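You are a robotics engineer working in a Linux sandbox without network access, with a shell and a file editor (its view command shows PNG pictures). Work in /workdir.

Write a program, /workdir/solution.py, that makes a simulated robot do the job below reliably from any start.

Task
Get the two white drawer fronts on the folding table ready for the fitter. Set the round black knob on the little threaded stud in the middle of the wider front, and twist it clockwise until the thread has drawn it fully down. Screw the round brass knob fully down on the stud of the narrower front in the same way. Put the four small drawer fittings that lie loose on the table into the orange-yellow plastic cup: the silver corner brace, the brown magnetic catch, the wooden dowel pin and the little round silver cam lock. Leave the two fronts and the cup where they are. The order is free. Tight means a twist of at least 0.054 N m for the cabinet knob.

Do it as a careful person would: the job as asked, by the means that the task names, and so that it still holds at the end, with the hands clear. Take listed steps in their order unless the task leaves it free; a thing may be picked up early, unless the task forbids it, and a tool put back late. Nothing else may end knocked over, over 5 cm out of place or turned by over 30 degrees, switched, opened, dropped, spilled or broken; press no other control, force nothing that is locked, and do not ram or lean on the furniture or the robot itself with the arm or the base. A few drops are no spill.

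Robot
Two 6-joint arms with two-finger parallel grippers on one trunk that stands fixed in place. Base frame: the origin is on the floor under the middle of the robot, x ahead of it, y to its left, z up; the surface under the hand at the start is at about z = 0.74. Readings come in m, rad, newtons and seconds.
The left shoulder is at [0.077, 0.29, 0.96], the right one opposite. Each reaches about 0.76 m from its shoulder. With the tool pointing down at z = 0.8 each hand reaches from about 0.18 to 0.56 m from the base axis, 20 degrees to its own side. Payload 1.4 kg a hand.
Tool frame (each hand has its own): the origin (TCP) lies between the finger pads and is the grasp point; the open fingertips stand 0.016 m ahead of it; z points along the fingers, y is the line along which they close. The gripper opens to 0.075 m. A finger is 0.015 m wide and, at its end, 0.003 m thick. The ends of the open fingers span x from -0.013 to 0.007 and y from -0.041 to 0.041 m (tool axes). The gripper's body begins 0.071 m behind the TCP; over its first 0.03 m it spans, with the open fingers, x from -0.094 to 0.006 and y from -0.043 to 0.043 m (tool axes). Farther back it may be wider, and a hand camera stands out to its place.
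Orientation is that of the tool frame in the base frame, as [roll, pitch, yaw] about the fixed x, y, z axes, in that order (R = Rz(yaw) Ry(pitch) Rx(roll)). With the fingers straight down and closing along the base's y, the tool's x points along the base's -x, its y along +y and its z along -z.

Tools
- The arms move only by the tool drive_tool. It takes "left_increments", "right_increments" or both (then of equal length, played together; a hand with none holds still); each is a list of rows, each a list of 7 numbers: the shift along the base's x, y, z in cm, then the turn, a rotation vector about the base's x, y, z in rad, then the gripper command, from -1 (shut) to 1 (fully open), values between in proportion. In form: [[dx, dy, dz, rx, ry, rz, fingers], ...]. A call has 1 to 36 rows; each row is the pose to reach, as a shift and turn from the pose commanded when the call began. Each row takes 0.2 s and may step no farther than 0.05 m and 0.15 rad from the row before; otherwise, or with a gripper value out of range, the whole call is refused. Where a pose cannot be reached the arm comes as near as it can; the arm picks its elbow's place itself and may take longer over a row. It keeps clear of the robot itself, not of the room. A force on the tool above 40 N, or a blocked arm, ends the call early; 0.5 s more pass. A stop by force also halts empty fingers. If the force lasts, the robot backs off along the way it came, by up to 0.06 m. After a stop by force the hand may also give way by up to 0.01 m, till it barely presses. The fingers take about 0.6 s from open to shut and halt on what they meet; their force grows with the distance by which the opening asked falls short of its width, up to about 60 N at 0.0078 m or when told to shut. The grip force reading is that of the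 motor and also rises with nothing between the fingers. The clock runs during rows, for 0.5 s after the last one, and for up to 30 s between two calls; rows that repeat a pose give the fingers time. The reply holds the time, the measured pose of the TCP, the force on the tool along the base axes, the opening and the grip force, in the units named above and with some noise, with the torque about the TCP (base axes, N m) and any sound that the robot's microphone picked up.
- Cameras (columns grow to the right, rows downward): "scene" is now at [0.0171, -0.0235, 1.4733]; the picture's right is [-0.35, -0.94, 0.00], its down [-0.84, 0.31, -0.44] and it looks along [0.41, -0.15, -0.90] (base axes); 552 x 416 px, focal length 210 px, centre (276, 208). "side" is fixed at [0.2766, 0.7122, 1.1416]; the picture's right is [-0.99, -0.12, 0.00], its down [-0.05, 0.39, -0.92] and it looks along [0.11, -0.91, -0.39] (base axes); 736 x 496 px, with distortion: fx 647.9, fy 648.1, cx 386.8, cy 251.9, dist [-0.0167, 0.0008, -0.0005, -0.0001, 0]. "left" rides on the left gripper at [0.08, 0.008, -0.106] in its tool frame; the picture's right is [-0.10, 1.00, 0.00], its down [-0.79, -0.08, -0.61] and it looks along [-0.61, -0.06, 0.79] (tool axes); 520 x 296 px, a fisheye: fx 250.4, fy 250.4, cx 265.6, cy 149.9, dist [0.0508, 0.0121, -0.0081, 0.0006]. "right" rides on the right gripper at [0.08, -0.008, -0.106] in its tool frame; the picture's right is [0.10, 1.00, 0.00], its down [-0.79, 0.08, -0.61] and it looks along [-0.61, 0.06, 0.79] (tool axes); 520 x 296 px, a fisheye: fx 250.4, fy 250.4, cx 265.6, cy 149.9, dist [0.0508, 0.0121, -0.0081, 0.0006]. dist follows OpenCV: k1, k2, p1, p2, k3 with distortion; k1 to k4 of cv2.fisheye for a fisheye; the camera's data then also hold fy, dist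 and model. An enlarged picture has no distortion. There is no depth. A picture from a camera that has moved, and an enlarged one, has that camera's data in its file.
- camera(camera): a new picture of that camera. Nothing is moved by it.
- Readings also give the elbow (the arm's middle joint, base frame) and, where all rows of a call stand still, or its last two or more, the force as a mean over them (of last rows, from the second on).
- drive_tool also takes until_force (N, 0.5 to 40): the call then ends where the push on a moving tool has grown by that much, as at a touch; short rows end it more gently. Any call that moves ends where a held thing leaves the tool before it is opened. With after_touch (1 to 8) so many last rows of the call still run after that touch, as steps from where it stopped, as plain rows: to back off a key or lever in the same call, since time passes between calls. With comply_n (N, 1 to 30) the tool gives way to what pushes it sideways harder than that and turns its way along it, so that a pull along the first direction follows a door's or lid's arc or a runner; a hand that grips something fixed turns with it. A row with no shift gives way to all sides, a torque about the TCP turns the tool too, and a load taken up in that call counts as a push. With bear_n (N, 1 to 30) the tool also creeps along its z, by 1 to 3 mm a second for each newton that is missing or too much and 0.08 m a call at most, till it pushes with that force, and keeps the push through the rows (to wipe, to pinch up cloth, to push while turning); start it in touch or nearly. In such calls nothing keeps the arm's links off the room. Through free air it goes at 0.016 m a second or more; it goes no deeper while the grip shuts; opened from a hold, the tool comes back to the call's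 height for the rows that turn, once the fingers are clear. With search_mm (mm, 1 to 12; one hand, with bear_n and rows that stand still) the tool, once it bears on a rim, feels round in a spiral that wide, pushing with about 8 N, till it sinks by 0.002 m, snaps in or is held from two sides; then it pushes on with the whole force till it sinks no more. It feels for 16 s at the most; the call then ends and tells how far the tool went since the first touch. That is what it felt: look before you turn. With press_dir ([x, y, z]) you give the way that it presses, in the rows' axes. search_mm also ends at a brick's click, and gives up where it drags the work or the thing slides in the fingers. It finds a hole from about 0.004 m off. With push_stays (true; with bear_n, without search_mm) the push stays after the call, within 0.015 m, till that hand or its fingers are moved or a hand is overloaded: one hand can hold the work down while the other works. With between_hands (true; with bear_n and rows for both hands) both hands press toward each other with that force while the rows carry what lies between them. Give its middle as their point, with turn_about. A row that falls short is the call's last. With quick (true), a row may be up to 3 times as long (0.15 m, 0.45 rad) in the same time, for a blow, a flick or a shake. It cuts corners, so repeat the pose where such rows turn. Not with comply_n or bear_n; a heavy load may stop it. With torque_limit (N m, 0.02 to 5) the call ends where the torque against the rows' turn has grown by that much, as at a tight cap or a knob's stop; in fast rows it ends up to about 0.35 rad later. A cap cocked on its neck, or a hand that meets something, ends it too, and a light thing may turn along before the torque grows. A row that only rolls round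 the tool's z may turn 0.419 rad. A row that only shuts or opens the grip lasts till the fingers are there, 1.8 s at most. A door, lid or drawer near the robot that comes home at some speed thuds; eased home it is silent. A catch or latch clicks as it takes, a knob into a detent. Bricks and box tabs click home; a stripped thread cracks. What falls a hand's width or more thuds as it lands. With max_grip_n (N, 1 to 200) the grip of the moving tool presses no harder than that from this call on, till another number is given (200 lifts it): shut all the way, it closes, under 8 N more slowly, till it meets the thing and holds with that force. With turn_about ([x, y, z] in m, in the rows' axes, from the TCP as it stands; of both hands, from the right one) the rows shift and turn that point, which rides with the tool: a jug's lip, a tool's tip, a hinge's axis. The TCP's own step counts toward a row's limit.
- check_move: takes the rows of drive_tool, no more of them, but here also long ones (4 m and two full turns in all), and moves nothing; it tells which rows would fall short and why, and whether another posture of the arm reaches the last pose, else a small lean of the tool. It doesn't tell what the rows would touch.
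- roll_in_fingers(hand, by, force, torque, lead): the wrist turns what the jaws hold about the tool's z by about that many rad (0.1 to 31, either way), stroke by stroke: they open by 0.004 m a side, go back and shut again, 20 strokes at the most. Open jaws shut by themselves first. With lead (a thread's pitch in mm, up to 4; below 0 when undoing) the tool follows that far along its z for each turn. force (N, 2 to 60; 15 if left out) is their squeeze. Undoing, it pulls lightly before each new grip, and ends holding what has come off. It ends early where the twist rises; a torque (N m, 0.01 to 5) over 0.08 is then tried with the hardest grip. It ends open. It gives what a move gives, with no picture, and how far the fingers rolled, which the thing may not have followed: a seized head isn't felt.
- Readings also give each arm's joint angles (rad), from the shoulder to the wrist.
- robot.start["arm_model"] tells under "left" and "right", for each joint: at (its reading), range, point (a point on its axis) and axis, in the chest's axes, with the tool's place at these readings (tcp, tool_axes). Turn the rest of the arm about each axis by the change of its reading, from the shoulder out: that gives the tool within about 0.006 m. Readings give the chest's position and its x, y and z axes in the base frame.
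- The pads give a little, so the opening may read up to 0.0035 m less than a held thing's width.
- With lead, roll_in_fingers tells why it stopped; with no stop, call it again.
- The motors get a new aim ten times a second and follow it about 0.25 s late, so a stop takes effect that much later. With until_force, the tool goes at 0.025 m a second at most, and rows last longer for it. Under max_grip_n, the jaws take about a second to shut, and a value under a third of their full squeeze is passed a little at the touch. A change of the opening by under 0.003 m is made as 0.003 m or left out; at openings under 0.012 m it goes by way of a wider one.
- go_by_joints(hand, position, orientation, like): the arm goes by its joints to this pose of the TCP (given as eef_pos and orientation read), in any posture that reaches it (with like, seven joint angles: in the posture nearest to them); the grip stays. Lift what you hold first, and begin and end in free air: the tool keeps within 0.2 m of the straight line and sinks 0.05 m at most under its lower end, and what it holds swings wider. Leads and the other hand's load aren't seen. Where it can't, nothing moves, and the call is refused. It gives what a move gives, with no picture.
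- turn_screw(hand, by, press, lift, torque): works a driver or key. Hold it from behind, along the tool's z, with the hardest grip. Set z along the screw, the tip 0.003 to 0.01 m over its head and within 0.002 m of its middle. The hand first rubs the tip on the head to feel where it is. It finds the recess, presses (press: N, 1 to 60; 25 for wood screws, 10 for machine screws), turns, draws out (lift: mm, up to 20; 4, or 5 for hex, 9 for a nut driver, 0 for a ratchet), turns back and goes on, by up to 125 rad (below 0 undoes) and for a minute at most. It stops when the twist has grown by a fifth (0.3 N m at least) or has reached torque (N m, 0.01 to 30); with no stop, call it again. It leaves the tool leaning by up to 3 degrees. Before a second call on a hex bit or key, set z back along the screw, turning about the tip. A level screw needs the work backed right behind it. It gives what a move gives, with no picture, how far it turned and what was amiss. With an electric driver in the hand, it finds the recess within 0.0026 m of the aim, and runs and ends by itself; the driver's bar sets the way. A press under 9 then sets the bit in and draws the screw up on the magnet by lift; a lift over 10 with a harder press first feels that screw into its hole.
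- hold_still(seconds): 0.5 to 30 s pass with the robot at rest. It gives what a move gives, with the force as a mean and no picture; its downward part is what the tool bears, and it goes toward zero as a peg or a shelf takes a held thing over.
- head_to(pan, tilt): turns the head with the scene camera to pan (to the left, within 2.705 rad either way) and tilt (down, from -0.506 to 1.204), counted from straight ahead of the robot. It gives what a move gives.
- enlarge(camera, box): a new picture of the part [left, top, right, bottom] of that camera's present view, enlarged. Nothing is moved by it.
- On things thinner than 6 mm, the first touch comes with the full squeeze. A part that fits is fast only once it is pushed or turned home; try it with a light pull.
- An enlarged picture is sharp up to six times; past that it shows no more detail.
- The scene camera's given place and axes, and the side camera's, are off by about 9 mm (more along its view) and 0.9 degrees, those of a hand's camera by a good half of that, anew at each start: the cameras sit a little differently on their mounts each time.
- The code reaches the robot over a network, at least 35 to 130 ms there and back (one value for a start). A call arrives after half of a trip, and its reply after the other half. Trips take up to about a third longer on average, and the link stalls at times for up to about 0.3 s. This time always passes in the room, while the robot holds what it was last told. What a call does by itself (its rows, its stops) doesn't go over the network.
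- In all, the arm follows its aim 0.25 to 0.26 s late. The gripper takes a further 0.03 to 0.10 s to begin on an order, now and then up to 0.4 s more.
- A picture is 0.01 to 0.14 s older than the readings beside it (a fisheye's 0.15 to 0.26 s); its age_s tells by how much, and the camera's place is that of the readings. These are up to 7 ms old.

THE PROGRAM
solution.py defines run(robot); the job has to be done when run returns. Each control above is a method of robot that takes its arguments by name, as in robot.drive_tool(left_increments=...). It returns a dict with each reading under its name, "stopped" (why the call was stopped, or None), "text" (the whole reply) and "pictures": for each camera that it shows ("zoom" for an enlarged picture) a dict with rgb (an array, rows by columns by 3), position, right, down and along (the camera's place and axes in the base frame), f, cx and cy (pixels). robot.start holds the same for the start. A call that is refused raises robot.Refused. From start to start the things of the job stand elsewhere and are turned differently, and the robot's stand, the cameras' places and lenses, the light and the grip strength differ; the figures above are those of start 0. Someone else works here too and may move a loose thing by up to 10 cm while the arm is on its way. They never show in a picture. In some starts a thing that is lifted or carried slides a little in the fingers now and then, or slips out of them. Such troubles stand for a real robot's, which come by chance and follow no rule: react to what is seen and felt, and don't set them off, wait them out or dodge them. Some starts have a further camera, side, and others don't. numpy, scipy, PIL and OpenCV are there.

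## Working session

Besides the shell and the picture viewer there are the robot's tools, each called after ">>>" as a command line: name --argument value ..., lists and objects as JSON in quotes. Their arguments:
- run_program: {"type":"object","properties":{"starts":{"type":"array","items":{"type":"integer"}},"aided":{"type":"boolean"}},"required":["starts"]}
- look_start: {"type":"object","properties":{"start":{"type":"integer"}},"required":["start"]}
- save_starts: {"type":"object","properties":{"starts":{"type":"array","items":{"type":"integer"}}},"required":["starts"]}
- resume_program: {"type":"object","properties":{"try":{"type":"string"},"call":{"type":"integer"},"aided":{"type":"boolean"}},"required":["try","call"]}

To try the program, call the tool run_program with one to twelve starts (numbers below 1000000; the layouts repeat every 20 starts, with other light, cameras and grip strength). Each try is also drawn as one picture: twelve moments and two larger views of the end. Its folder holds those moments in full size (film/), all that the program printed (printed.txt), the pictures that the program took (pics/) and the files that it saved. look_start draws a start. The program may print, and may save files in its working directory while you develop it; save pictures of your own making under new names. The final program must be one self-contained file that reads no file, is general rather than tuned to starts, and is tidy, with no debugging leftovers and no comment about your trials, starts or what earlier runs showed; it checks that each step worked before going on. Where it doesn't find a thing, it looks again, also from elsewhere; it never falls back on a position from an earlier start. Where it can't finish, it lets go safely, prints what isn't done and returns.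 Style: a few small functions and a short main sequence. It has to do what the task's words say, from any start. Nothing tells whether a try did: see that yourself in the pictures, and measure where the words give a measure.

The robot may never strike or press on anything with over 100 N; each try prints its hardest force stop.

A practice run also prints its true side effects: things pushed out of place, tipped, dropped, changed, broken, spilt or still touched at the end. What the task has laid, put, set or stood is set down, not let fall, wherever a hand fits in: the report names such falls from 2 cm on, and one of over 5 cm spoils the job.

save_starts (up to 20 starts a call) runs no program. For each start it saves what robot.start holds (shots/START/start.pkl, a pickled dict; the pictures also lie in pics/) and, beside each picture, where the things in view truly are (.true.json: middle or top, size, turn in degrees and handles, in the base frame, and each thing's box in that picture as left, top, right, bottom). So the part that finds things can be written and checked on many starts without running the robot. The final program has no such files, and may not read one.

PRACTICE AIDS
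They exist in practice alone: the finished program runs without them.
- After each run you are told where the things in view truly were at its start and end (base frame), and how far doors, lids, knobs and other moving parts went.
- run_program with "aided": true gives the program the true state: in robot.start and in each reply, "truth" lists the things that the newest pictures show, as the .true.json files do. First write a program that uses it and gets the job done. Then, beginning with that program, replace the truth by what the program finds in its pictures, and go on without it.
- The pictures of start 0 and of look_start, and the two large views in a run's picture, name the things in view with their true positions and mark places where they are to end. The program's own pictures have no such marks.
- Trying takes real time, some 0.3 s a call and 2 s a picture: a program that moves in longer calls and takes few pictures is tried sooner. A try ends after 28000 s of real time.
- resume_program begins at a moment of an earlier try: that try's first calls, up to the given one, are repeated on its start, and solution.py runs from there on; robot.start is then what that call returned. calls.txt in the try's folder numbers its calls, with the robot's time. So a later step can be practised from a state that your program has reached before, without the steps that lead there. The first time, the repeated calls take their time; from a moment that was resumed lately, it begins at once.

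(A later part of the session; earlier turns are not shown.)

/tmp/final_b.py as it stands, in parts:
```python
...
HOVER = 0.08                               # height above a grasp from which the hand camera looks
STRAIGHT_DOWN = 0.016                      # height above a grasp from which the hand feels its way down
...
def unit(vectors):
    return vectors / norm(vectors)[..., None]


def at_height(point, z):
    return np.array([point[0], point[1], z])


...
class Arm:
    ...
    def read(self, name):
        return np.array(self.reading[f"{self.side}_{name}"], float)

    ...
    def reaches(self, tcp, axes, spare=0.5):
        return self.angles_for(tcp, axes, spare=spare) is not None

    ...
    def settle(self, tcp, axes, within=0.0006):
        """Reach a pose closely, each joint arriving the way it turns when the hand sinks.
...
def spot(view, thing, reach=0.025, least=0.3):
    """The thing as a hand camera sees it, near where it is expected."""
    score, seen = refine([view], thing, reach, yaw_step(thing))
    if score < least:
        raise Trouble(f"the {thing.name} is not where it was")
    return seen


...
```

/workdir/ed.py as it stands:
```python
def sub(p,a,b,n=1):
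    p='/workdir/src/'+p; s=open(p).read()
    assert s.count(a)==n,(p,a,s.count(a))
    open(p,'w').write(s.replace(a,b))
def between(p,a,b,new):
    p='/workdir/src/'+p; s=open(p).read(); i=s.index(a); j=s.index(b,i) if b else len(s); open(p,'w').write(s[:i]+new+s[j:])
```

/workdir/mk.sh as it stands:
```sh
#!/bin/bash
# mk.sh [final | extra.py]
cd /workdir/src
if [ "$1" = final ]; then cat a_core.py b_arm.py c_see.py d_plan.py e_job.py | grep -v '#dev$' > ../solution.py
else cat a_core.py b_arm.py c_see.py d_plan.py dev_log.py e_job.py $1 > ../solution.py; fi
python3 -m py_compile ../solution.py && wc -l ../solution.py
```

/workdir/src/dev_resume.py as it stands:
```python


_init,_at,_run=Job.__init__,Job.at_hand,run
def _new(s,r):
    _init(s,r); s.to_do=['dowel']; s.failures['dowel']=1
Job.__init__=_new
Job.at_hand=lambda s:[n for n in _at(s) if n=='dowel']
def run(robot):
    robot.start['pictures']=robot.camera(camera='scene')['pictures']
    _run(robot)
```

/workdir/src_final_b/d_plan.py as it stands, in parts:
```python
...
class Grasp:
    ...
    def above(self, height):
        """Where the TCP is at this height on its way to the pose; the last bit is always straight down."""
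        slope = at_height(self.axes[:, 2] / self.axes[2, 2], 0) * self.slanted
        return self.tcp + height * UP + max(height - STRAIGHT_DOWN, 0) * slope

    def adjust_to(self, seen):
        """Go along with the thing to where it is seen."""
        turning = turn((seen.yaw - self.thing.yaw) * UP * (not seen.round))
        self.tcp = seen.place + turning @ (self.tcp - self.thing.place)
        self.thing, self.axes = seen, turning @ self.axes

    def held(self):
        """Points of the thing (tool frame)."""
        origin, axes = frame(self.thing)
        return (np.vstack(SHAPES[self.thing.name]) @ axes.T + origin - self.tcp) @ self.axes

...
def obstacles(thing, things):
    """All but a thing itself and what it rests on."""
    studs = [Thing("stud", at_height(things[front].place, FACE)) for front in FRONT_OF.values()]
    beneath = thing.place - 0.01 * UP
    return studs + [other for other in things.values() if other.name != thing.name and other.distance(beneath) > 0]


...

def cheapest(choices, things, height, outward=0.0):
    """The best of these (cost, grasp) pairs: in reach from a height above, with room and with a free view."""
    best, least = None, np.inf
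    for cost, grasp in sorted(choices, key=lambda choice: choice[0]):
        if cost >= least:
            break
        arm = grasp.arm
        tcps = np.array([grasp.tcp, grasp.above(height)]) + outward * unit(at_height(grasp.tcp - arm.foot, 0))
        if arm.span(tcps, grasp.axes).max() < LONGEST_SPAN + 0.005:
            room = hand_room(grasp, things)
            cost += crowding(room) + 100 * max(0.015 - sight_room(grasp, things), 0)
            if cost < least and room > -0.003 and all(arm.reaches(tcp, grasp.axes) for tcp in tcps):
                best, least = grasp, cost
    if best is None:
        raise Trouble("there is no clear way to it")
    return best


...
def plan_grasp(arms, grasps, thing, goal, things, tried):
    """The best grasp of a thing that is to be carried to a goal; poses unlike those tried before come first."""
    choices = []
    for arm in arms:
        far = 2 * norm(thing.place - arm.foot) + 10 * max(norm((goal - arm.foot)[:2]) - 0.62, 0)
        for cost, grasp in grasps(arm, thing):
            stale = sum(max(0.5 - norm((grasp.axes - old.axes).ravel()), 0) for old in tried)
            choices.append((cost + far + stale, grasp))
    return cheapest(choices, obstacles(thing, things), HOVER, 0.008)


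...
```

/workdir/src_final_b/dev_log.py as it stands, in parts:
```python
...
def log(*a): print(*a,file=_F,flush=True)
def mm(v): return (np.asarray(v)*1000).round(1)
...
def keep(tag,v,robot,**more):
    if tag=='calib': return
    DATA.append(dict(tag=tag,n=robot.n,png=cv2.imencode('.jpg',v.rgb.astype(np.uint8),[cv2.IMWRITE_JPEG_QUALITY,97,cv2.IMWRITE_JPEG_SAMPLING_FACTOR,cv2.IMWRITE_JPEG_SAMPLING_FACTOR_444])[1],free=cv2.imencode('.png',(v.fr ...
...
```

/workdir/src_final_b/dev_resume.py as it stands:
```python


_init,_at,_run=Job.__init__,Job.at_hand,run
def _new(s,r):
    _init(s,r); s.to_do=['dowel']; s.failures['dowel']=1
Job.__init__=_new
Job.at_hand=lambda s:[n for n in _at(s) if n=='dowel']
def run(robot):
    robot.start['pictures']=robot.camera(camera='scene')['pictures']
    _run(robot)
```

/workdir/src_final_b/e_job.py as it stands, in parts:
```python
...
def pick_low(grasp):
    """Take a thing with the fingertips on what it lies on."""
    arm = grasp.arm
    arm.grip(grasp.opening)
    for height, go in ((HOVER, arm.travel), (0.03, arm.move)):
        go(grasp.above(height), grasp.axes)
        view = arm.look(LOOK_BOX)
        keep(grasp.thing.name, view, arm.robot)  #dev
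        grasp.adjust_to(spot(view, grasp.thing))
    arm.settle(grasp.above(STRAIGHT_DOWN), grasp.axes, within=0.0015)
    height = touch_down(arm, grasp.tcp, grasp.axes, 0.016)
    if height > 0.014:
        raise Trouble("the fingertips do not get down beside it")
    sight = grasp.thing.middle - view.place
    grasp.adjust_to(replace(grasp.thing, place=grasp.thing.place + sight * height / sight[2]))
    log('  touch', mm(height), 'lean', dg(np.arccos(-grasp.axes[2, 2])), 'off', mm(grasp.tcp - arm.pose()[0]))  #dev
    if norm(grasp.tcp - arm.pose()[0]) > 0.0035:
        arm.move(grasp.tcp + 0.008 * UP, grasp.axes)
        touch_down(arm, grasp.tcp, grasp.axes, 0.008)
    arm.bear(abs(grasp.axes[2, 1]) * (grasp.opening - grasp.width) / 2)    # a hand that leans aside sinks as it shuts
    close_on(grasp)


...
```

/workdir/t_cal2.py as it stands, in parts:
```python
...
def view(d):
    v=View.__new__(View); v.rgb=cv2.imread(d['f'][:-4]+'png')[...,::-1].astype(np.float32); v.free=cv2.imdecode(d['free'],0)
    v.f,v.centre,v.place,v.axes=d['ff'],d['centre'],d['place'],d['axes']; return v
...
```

```bash
cd /workdir && python3 - <<'EOF'
from ed import *
sub('d_plan.py','''    return cheapest(choices, obstacles(thing, things), HOVER, 0.008)
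''','''    with suppress(Trouble):
        return cheapest(choices, obstacles(thing, things), HOVER, spare_reach=0.008)
    return cheapest(choices, obstacles(thing, things), HOVER, spare_reach=-0.002)
''')
sub('d_plan.py','def cheapest(choices, things, height, outward=0.0):','def cheapest(choices, things, height, spare_reach=0.0):')
sub('d_plan.py','+ outward * unit(at_height(grasp.tcp - arm.foot, 0))','+ spare_reach * unit(at_height(grasp.tcp - arm.foot, 0))')
EOF
grep -n "spare_reach" src/d_plan.py | awk '{print length($0)": "$0}'; grep -n "def plan_grasp" -A14 src/d_plan.py; ./mk.sh dev_resume.py
```

```text
58: 91:def cheapest(choices, things, height, spare_reach=0.0):
117: 98:        tcps = np.array([grasp.tcp, grasp.above(height)]) + spare_reach * unit(at_height(grasp.tcp - arm.foot, 0))
88: 172:        return cheapest(choices, obstacles(thing, things), HOVER, spare_reach=0.008)
85: 173:    return cheapest(choices, obstacles(thing, things), HOVER, spare_reach=-0.002)
163:def plan_grasp(arms, grasps, thing, goal, things, tried):
164-    """The best grasp of a thing that is to be carried to a goal; poses unlike those tried before come first."""
165-    choices = []
166-    for arm in arms:
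167-        far = 2 * norm(thing.place - arm.foot) + 10 * max(norm((goal - arm.foot)[:2]) - 0.62, 0)
168-        for cost, grasp in grasps(arm, thing):
169-            stale = sum(max(0.5 - norm((grasp.axes - old.axes).ravel()), 0) for old in tried)
170-            choices.append((cost + far + stale, grasp))
171-    with suppress(Trouble):
172-        return cheapest(choices, obstacles(thing, things), HOVER, spare_reach=0.008)
173-    return cheapest(choices, obstacles(thing, things), HOVER, spare_reach=-0.002)
174-
175-
176-def plan_release(grasp, cup, fronts, filled):
177-    """The pose that brings a held fitting low into the cup, clear of its wall and beside the places filled."""
1538 ../solution.py
```

>>> resume_program --try "039_start512" --call 41 --aided true

```text
start 512: the program ran to its end; ended at 501 s after 201 calls; force stops 0; side effects: none; picture: runs/041_start512/film.png
truly, at the start (base frame, m): deep drawer front middle [0.51, -0.11, 0.749], turned 90.0 degrees; small drawer front middle [0.5, 0.19, 0.749], turned 90.0 degrees; corner brace middle [0.64, -0.15, 0.746], turned 0.0 degrees; parts cup middle [0.66, 0.04, 0.77], turned 0.0 degrees; magnetic catch middle [0.64, -0.08, 0.746], turned 0.0 degrees; dowel pin middle [0.63, 0.16, 0.745], turned 0.0 degrees; cam lock middle [0.63, 0.23, 0.746], turned 0.0 degrees; cabinet knob middle [0.37, 0.13, 0.754], turned 0.0 degrees; cabinet knob middle [0.37, -0.05, 0.754], turned 0.0 degrees
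truly, at the end (base frame, m): deep drawer front middle [0.51, -0.11, 0.749], turned 90.0 degrees; small drawer front middle [0.5, 0.19, 0.749], turned 90.0 degrees; corner brace middle [0.64, -0.15, 0.746], turned 0.0 degrees; parts cup middle [0.66, 0.039, 0.77], turned 0.0 degrees; magnetic catch middle [0.64, -0.08, 0.746], turned 0.0 degrees; dowel pin middle [0.702, 0.109, 0.745], turned 0.0 degrees; cam lock middle [0.63, 0.23, 0.746], turned 0.0 degrees; cabinet knob middle [0.37, 0.13, 0.754], turned 0.0 degrees
truly, parts that move: left nail slides from 0 (shut) to 26 (open) mm: 0 at the start, 0 to 0 on the way, 0 at the end; heat pump remote power button slides from 0 (shut) to 3 (open) mm: -0 at the start, -0 to -0 on the way, -0 at the end
dowel: out of reach
dowel: out of reach
dowel: out of reach
dowel: out of reach
dowel: out of reach
Not done: dowel.
```

```bash
cd /workdir && grep -v "^  found\|^fronts\|surprise\|   learn" runs/041_start512/dev.txt | cut -c1-260 | head -70; grep -n "#dev$" src/e_job.py | head -60
```

```text
== dowel 6 30 87.0
mount left [ 1.3 -1.3  2.8]
  look dowel [(0.9, 714, 104, 740, -1, 0)]
    # 31 [('dowel ', [0.702, 0.109, 0.745], 0.0, 0, 0.74)]
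  grasp left [693.  110.2 760.3] z [ 36.5 -15.8] y [  1.1  53.8 -19.6] 23.5 tilt 0.0 slanted
   spot dowel 0.74 [5.7 0.1] -0.0
   spot dowel 0.51 [ 6.7 -4. ] -1.2
TROUBLE dowel out of reach 38
== dowel 48 134 168.1
  look dowel [(0.83, 715, 103, 740, 1, 0)]
    # 70 [('dowel ', [0.702, 0.109, 0.745], 0.0, 0, 0.74)]
  grasp left [694.1 107.7 758.2] z [ 37.6 -17. ] y [ 12.8  54.7 -11.4] 23.5 tilt 0.0 
    rest 0.011
   spot dowel 0.62 [14.2 -2. ] -0.0
TROUBLE dowel out of reach 75
== dowel 85 235 245.0
  look dowel [(0.89, 717, 103, 740, -1, 0)]
    # 107 [('dowel ', [0.702, 0.109, 0.745], 0.0, 0, 0.74)]
  grasp left [697.1 110.9 761.9] z [ 35.3 -24.2] y [ 14.4  51.9 -19.6] 35.5 tilt 0.0 slanted
   spot dowel 0.63 [ 5.5 -1.7] -0.0
   spot dowel 0.64 [ 7.5 -5.9] 1.2
TROUBLE dowel out of reach 114
== dowel 124 333 323.1
  look dowel [(0.84, 714, 103, 740, -1, 0)]
    # 146 [('dowel ', [0.702, 0.109, 0.745], 0.0, 0, 0.74)]
  grasp left [692.9 108.4 758.2] z [ 36.9 -18.6] y [ 15.   54.1 -11.4] 23.5 tilt 0.0 
    rest 0.008
   spot dowel 0.67 [10.  -2.6] -1.2
TROUBLE dowel out of reach 151
== dowel 161 431 398.8
  look dowel [(0.9, 715, 103, 740, 0, 0)]
    # 183 [('dowel ', [0.702, 0.109, 0.745], 0.0, 0, 0.74)]
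  grasp left [695.  110.5 761.9] z [ 35.8 -23.5] y [ 13.3  52.1 -19.6] 35.5 tilt 0.0 
    rest 0.03
   spot dowel 0.63 [13.6 -3.4] -1.2
TROUBLE dowel out of reach 188
END ['dowel'] 548
19:        log('mount', arm.side, mm(arm.mount))  #dev
34:        state(arm, f'  down {mm(depth)} {mm(height)}')  #dev
52:    state(grasp.arm, '  gripped')  #dev
68:        keep(grasp.thing.name, view, arm.robot)  #dev
76:    log('  touch', mm(height), 'lean', dg(np.arccos(-grasp.axes[2, 2])), 'off', mm(grasp.tcp - arm.pose()[0]))  #dev
98:    arm.look(); tell(arm.robot, grasp.tcp, '  touched'); state(arm, '  touched')  #dev
100:    arm.look(); tell(arm.robot, grasp.tcp, '  opened')  #dev
112:        state(arm, f'  in cup {mm(arm.pose()[0] - arm.goal)}')  #dev
123:    keep('cup', view, arm.robot)  #dev
129:    log('  release lean', dg(np.arccos(-release.axes[2, 2])), 'low', mm((release.tcp + grasp.held() @ release.axes.T)[:, 2].min() - place[2]), 'cup', mm(place), mm(cup.place), 'room', mm(abs(Thing('cup', place).distance(release.tcp + hand_points(grasp.width + RELEASE_ROOM) @ release.axes.T)).min()))  #dev
132:    arm.goal = release.tcp  #dev
137:    arm.look(); tell(arm.robot, place, '  ')  #dev
148:    keep(knob.name, view, arm.robot)  #dev
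183:        log('  landing', mm(landing.thing.place), dg(landing.thing.tilt), 'z', dg(landing.axes[:2, 2]))  #dev
186:        grasp.arm.look(); tell(job.robot, landing.thing.place, '  landed')  #dev
207:    log('  in hand', mm((foot - tcp) @ axes), dg((axes.T @ knob_axes)[:2, 2]), 'tcp', mm(tcp))  #dev
218:    keep('stud', view, arm.robot, pose=arm.pose())  #dev
219:    tell(arm.robot, stud, f'  stud {mm(stud)}')  #dev
228:        tell(arm.robot, stud, f'  over {mm(foot - stud)}')  #dev
241:    tell(arm.robot, foot, f'  gap {mm(gap)} foot {mm(foot)} front {mm(front.place)} {dg(front.yaw)}')  #dev
262:        tell(arm.robot, foot, f'    fine {turned:.2f} along {dg(along)} T {arm.read("wrist_torque")} F {arm.read("force")}')  #dev
277:    state(arm, f'  stroke {turned:.2f}')  #dev
291:        log('  to turn', round(job.to_turn[name], 2), round(gap / LEAD, 2))  #dev
315:        log('  swings', swings)  #dev
319:        arm.look(NEAR_BOX); tell(arm.robot, stud, '  pressed'); state(arm, '  pressed')  #dev
321:        arm.look(NEAR_BOX); tell(arm.robot, stud, '  turned'); state(arm, '  turned')  #dev
379:        keep('look ' + name, view, self.robot)  #dev
383:        log('  look', name, [(round(s, 2), *mm(t.place).round().astype(int).tolist(), round(np.degrees(t.yaw)), round(np.degrees(t.tilt))) for s, t in found]); tell(self.robot, thing.place, '   ')  #dev
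399:        log('  grasp', grasp.arm.side, mm(grasp.tcp), 'z', dg(grasp.axes[:2, 2]), 'y', dg(grasp.axes[:, 1]), mm(grasp.opening), 'tilt', dg(thing.tilt), 'slanted' * grasp.slanted)  #dev
434:        for name in names: log('  found', name, [(round(s, 2), *mm(t.place).round().astype(int).tolist(), round(np.degrees(t.yaw)), *([f't{np.degrees(t.tilt):.0f}'] if t.tilt else []), *('*' if t is self.things.get(name) else '')) for s, t in sorted(found, key=lambda p: -p[0]) if t.name == name][:4])  #dev
459:                keep('closer', view, arm.robot)  #dev
466:    robot = Spy(robot); t0 = time.time()  #dev
476:                log('==', name, robot.n, round(time.time() - t0), max(a.reading['time'] for a in job.arms))  #dev
481:            log('TROUBLE', name, trouble, robot.n)  #dev
485:        finally:  #dev
486:            dump(robot)  #dev
490:    log('END', job.to_do, round(time.time() - t0))  #dev
```

```bash
cd /workdir && sed -n 60,84p src/e_job.py; python3 - <<'EOF'
from ed import *
sub('d_plan.py','''    def held(self):
''','''    def draw_in(self, view):
        """A slanting view tells the distance poorly: take a thing that seems just out of reach to be nearer."""
        for _ in range(10):
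            if not all(self.arm.reaches(self.above(height), self.axes, spare=0.2) for height in (0, 0.03)):
                self.adjust_to(replace(self.thing, place=self.thing.place - 0.002 * unit(self.thing.middle - view.place)))
                log('  drawn in', mm(self.tcp))  #dev

    def held(self):
''')
sub('e_job.py','''        grasp.adjust_to(spot(view, grasp.thing))
        keep(''','''        grasp.adjust_to(spot(view, grasp.thing))
        grasp.draw_in(view)
        keep(''') if '''        grasp.adjust_to(spot(view, grasp.thing))
        keep(''' in open('src/e_job.py').read() else sub('e_job.py','''        grasp.adjust_to(spot(view, grasp.thing))
    arm.settle(grasp.above(STRAIGHT_DOWN)''','''        grasp.adjust_to(spot(view, grasp.thing))
        grasp.draw_in(view)
    arm.settle(grasp.above(STRAIGHT_DOWN)''')
EOF
./mk.sh dev_resume.py
```

```text
def pick_low(grasp):
    """Take a thing with the fingertips on what it lies on."""
    arm = grasp.arm
    arm.grip(grasp.opening)
    for height, go in ((HOVER, arm.travel), (0.03, arm.move)):
        go(grasp.above(height), grasp.axes)
        view = arm.look(LOOK_BOX)
        keep(grasp.thing.name, view, arm.robot)  #dev
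        grasp.adjust_to(spot(view, grasp.thing))
    arm.settle(grasp.above(STRAIGHT_DOWN), grasp.axes, within=0.0015)
    height = touch_down(arm, grasp.tcp, grasp.axes, 0.016)
    if height > 0.014:
        raise Trouble("the fingertips do not get down beside it")
    sight = grasp.thing.middle - view.place
    grasp.adjust_to(replace(grasp.thing, place=grasp.thing.place + sight * height / sight[2]))
    log('  touch', mm(height), 'lean', dg(np.arccos(-grasp.axes[2, 2])), 'off', mm(grasp.tcp - arm.pose()[0]))  #dev
    if norm(grasp.tcp - arm.pose()[0]) > 0.0035:
        arm.move(grasp.tcp + 0.008 * UP, grasp.axes)
        touch_down(arm, grasp.tcp, grasp.axes, 0.008)
    arm.bear(abs(grasp.axes[2, 1]) * (grasp.opening - grasp.width) / 2)    # a hand that leans aside sinks as it shuts
    close_on(grasp)


def lift(grasp):
1546 ../solution.py
```

>>> resume_program --try "039_start512" --call 41 --aided true

```text
start 512: the program ran to its end; ended at 538 s after 220 calls; force stops 0; side effects: dowel pin was let fall 2 cm into its place; picture: runs/042_start512/film.png
truly, at the start (base frame, m): deep drawer front middle [0.51, -0.11, 0.749], turned 90.0 degrees; small drawer front middle [0.5, 0.19, 0.749], turned 90.0 degrees; corner brace middle [0.64, -0.15, 0.746], turned 0.0 degrees; parts cup middle [0.66, 0.04, 0.77], turned 0.0 degrees; magnetic catch middle [0.64, -0.08, 0.746], turned 0.0 degrees; dowel pin middle [0.63, 0.16, 0.745], turned 0.0 degrees; cam lock middle [0.63, 0.23, 0.746], turned 0.0 degrees; cabinet knob middle [0.37, 0.13, 0.754], turned 0.0 degrees; cabinet knob middle [0.37, -0.05, 0.754], turned 0.0 degrees
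truly, at the end (base frame, m): deep drawer front middle [0.51, -0.11, 0.749], turned 90.0 degrees; small drawer front middle [0.5, 0.19, 0.749], turned 90.0 degrees; corner brace middle [0.64, -0.15, 0.746], turned 0.0 degrees; parts cup middle [0.659, 0.031, 0.77], turned 0.0 degrees; magnetic catch middle [0.64, -0.08, 0.746], turned 0.0 degrees; dowel pin middle [0.662, 0.026, 0.749], turned -25.0 degrees; cam lock middle [0.63, 0.23, 0.746], turned 0.0 degrees; cabinet knob middle [0.37, 0.13, 0.754], turned 0.0 degrees
truly, parts that move: heat pump remote power button slides from 0 (shut) to 3 (open) mm: -0 at the start, -0 to -0 on the way, -0 at the end; left nail slides from 0 (shut) to 26 (open) mm: 0 at the start, 0 to 0 on the way, 0 at the end; middle nail slides from 0 (shut) to 26 (open) mm: 0 at the start, 0 to 0 on the way, 0 at the end; heat pump remote warmer button slides from 0 (shut) to 3 (open) mm: -0 at the start, -0 to -0 on the way, -0 at the end
dowel: out of reach
dowel: it is not in the fingers
dowel: it is not in the fingers
Done.
```

```bash
cd /workdir && grep -v "^  found\|^fronts\|surprise\|   learn" runs/042_start512/dev.txt | cut -c1-240 | head -120
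```

```text
== dowel 6 35 87.0
mount left [ 1.2 -1.4  2.8]
    rest 0.004
  look dowel [(0.88, 714, 104, 740, 0, 0)]
    # 31 [('dowel ', [0.702, 0.109, 0.745], 0.0, 0, 0.74)]
  grasp left [693.1 108.7 758.2] z [ 37.3 -17.8] y [ 13.9  54.4 -11.4] 23.5 tilt 0.0 
   spot dowel 0.73 [ 8.7 -1.5] 0.0
  drawn in [700.2 107.7 759.3]
   spot dowel 0.67 [ 3.5 -1.4] 0.0
  drawn in [702.  106.8 760. ]
  drawn in [700.2 107.4 760.8]
TROUBLE dowel out of reach 41
== dowel 51 150 178.3
  look dowel [(0.86, 716, 103, 740, 0, 0)]
    # 73 [('dowel ', [0.702, 0.109, 0.745], 0.0, 0, 0.74)]
  grasp left [694.7 108.7 761.9] z [ 40.5 -13.9] y [  0.   53.8 -19.6] 35.5 tilt 0.0 
   spot dowel 0.71 [6.2 1.1] 0.0
   spot dowel 0.51 [ 6.9 -1.4] 0.0
    settled 1 [-0.3  0.4 -2.9] [ 2.7 -3.4 -3.4]
  down 1.0 6.6 # 83 t 252.1 tcp [709.7 108.6 768.5] z [ 40.9 -13.9] j6 0.391 F [-4.7  1.1  2.6] T [0.11 0.   0.03] w 0.035 0.0
  touch 6.6 lean 48.4 off [-19.4   1.9  -0.4]
  down 1.0 5.7 # 86 t 256.6 tcp [691.7 110.  774.2] z [ 40.6 -14.3] j6 0.387 F [-3.6  0.8  1.1] T [ 0.03 -0.01 -0.02] w 0.035 0.0
  gripped # 89 t 261.5 tcp [692.1 108.7 774.8] z [ 40.7 -14.1] j6 0.389 F [-4.5  1.7  0. ] T [ 0.03 -0.01 -0.04] w 0.0 12.2
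TROUBLE dowel it is not in the fingers 89
== dowel 99 267 272.6
  look dowel [(0.94, 717, 103, 740, 1, 0)]
    # 121 [('dowel ', [0.702, 0.109, 0.745], 0.0, 0, 0.74)]
  grasp left [695.1 108.2 761.9] z [ 40.8 -13. ] y [ -1.1  53.8 -19.6] 35.5 tilt 0.0 
   spot dowel 0.7 [7.4 1.7] -0.0
   spot dowel 0.55 [ 5.3 -2.2] -1.2
    settled 1 [-0.6 -0.6 -2. ] [-1.1 -1.9 -1.2]
  down 1.0 7.3 # 131 t 349.6 tcp [710.4 108.9 769.2] z [ 40.7 -15. ] j6 0.37 F [-3.1  0.5  2.1] T [-0.02  0.02  0.07] w 0.0354 0.0
  touch 7.3 lean 48.4 off [-21.4   1.6   0.3]
  down 1.0 3.5 # 134 t 354.2 tcp [689.  109.4 772.7] z [ 40.1 -15. ] j6 0.374 F [-4.3  0.8  0.9] T [0.01 0.02 0.02] w 0.0354 0.0
  gripped # 137 t 359.1 tcp [689.4 108.9 773.3] z [ 40.2 -15.1] j6 0.372 F [-3.2  0.4  1.8] T [0.03 0.05 0.05] w 0.0 0.1
TROUBLE dowel it is not in the fingers 137
== dowel 147 394 370.0
  look dowel [(0.85, 714, 102, 740, -2, 0)]
    # 169 [('dowel ', [0.702, 0.109, 0.745], 0.0, 0, 0.74)]
  grasp left [692.4 106.9 760.3] z [39.1 -7.1] y [-11.1  52.7 -19.6] 23.5 tilt 0.0 slanted
   spot dowel 0.77 [8. 2.] -0.0
   spot dowel 0.55 [11.5  2.5] -0.0
  drawn in [709.8 110.3 761.1]
  drawn in [708.  110.1 761.8]
  drawn in [706.1 109.9 762.6]
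  drawn in [704.3 109.7 763.3]
    settled 1 [ 1.  -0.1 -0.3] [-3.8 -8.8  2.3]
  down 1.0 4.0 # 179 t 451.5 tcp [706.7 108.8 767.4] z [39.7 -5.7] j6 0.576 F [-7.5  1.   1.8] T [-0.05 -0.1   0.07] w 0.0235 0.0
  touch 4.0 lean 44.0 off [-12.   -0.2  -0.3]
  down 1.0 -0.5 # 182 t 457.4 tcp [690.4 109.4 766.8] z [37.9 -5.2] j6 0.586 F [-3.   0.6  3.5] T [0.04 0.06 0.03] w 0.0235 0.0
  down 4.0 -0.1 # 183 t 459.0 tcp [692.6 109.1 767.3] z [39.3 -5.3] j6 0.578 F [1.  0.3 1.2] T [-0.01  0.12 -0.01] w 0.0235 0.1
  gripped # 186 t 463.4 tcp [692.9 109.7 764.5] z [39.4 -5. ] j6 0.578 F [-5.1  1.9  2.9] T [ 0.01  0.07 -0.03] w 0.0078 41.5
   spot cup 0.64 [10.  -9.2] 0.0
   round cup [-9.8  6.6  5.6] [0. 0.] 0.85
  release lean 44.0 low 29.0 cup [663.7  24.1 745.6] [663.5  26.8 740. ] room 9.9
    settled 1 [ 0.2 -1.  -3.7] [2.1 6.2 1.6]
  in cup [-1.1 -0.2 35.1] # 196 t 483.9 tcp [651.   28.9 830.7] z [ 35.6 -16.5] j6 -0.037 F [-6.6  2.7  0. ] T [-0.06  0.    0.06] w 0.0078 40.8
  in cup [ 0.2  0.4 35. ] # 197 t 485.1 tcp [652.3  29.5 830.6] z [ 35.9 -16.6] j6 -0.038 F [-0.2  0.1  1.5] T [0.03 0.04 0.02] w 0.0078 40.7
  in cup [ 0.7  0.4 30.9] # 198 t 486.2 tcp [652.7  29.5 826.5] z [ 35.9 -16.6] j6 -0.038 F [-0.4 -1.1  2.3] T [-0.01  0.04  0.05] w 0.0078 40.9
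  in cup [ 0.5  0.2 27.2] # 199 t 487.4 tcp [652.5  29.3 822.8] z [ 35.9 -16.6] j6 -0.038 F [-1.9  0.6  1.8] T [-0.03  0.02  0.03] w 0.0078 40.4
  in cup [ 0.4  0.8 24. ] # 200 t 488.6 tcp [652.5  29.9 819.6] z [ 35.9 -16.6] j6 -0.038 F [ 0.1 -1.   2.1] T [0.03 0.05 0.02] w 0.0078 40.7
  in cup [ 0.9  0.3 19.7] # 201 t 489.8 tcp [653.   29.4 815.3] z [ 35.9 -16.6] j6 -0.038 F [0.5 0.5 1.3] T [0.03 0.05 0.03] w 0.0078 41.4
  in cup [ 0.7  0.2 14.4] # 202 t 490.9 tcp [652.7  29.4 810. ] z [ 35.8 -16.6] j6 -0.038 F [-0.3 -0.9  1.1] T [0.   0.05 0.04] w 0.0078 40.4
  in cup [ 1.4  0.  12.5] # 203 t 492.1 tcp [653.5  29.2 808.1] z [ 36.  -16.7] j6 -0.038 F [-1.2  0.1  2.7] T [0.05 0.06 0.01] w 0.0078 40.6
  in cup [ 1.2 -0.5  6.4] # 204 t 493.3 tcp [653.2  28.7 802. ] z [ 35.8 -16.7] j6 -0.038 F [ 7.4 -2.6  0.4] T [ 0.04  0.08 -0.04] w 0.0078 41.1
  in cup [1.6 0.3 4.1] # 205 t 494.5 tcp [653.7  29.5 799.7] z [ 35.9 -16.6] j6 -0.04 F [-1.2  0.5  1.8] T [0.02 0.03 0.05] w 0.0078 40.9
  in cup [ 0.6  0.8 -3.7] # 206 t 495.7 tcp [652.7  30.  791.9] z [ 35.6 -16.5] j6 -0.038 F [-2.5  0.3  1.2] T [0.04 0.06 0.06] w 0.0078 40.8
   # 208 [('parts ', [0.659, 0.031, 0.77], 0.0, 0, 0.74), ('dowel ', [0.663, 0.026, 0.775], -25.0, 5, 0.768)]
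END [] 620
```

```bash
cd /workdir && python3 - <<'EOF'
from ed import *
between('d_plan.py','    def draw_in(self, view):','    def held(self):','''    def draw_in(self, view):
        """A slanting view tells distance poorly: take a thing that seems just out of reach to lie nearer."""
        for shift in np.outer(np.arange(0, 0.02, 0.002), unit(view.place - self.thing.middle)):
            if all(self.arm.reaches(self.above(height) + shift, self.axes, spare=0.2) for height in (0, 0.03)):
                self.adjust_to(replace(self.thing, place=self.thing.place + shift))
                log('  drawn in', mm(shift))  #dev
                break

''')
EOF
./mk.sh dev_resume.py
```

```text
1547 ../solution.py
```

>>> resume_program --try "039_start512" --call 41 --aided true

```text
start 512: the program ran to its end; ended at 245 s after 81 calls; force stops 0; side effects: dowel pin was let fall 3 cm into its place; picture: runs/043_start512/film.png
truly, at the start (base frame, m): deep drawer front middle [0.51, -0.11, 0.749], turned 90.0 degrees; small drawer front middle [0.5, 0.19, 0.749], turned 90.0 degrees; corner brace middle [0.64, -0.15, 0.746], turned 0.0 degrees; parts cup middle [0.66, 0.04, 0.77], turned 0.0 degrees; magnetic catch middle [0.64, -0.08, 0.746], turned 0.0 degrees; dowel pin middle [0.63, 0.16, 0.745], turned 0.0 degrees; cam lock middle [0.63, 0.23, 0.746], turned 0.0 degrees; cabinet knob middle [0.37, 0.13, 0.754], turned 0.0 degrees; cabinet knob middle [0.37, -0.05, 0.754], turned 0.0 degrees
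truly, at the end (base frame, m): deep drawer front middle [0.51, -0.11, 0.749], turned 90.0 degrees; small drawer front middle [0.5, 0.19, 0.749], turned 90.0 degrees; corner brace middle [0.64, -0.15, 0.746], turned 0.0 degrees; parts cup middle [0.66, 0.037, 0.77], turned -1.0 degrees; magnetic catch middle [0.64, -0.08, 0.746], turned 0.0 degrees; dowel pin middle [0.665, 0.027, 0.749], turned -25.0 degrees; cam lock middle [0.63, 0.23, 0.746], turned 0.0 degrees; cabinet knob middle [0.37, 0.13, 0.754], turned 0.0 degrees
truly, parts that move: heat pump remote power button slides from 0 (shut) to 3 (open) mm: -0 at the start, -0 to -0 on the way, -0 at the end; heat pump remote warmer button slides from 0 (shut) to 3 (open) mm: -0 at the start, -0 to -0 on the way, -0 at the end
Done.
```

```bash
cd /workdir && ./mk.sh final && diff /tmp/final_b.py solution.py; awk 'length>120' solution.py | wc -l; python3 -m pyflakes solution.py 2>/dev/null; grep -n "log(\|keep(\|tell(\|state(" solution.py; cp solution.py /tmp/final_c.py; rm -rf src_final_c; cp -r src src_final_c
```

```text
1456 ../solution.py
802a803,809
>     def draw_in(self, view):
>         """A slanting view tells distance poorly: take a thing that seems just out of reach to lie nearer."""
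>         for shift in np.outer(np.arange(0, 0.02, 0.002), unit(view.place - self.thing.middle)):
>             if all(self.arm.reaches(self.above(height) + shift, self.axes, spare=0.2) for height in (0, 0.03)):
>                 self.adjust_to(replace(self.thing, place=self.thing.place + shift))
>                 break
> 
866c873
< def cheapest(choices, things, height, outward=0.0):
---
> def cheapest(choices, things, height, spare_reach=0.0):
873c880
<         tcps = np.array([grasp.tcp, grasp.above(height)]) + outward * unit(at_height(grasp.tcp - arm.foot, 0))
---
>         tcps = np.array([grasp.tcp, grasp.above(height)]) + spare_reach * unit(at_height(grasp.tcp - arm.foot, 0))
946c953,955
<     return cheapest(choices, obstacles(thing, things), HOVER, 0.008)
---
>     with suppress(Trouble):
>         return cheapest(choices, obstacles(thing, things), HOVER, spare_reach=0.008)
>     return cheapest(choices, obstacles(thing, things), HOVER, spare_reach=-0.002)
1058a1068
>         grasp.draw_in(view)
0
562:    return cv2.GaussianBlur(np.log(np.maximum(view.rgb, 0) + 10), (0, 0), blur)
580:    usual = np.median(tints(np.log(view.rgb[::16, ::16] + 10))[view.free[::16, ::16] > 0], 0)
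```

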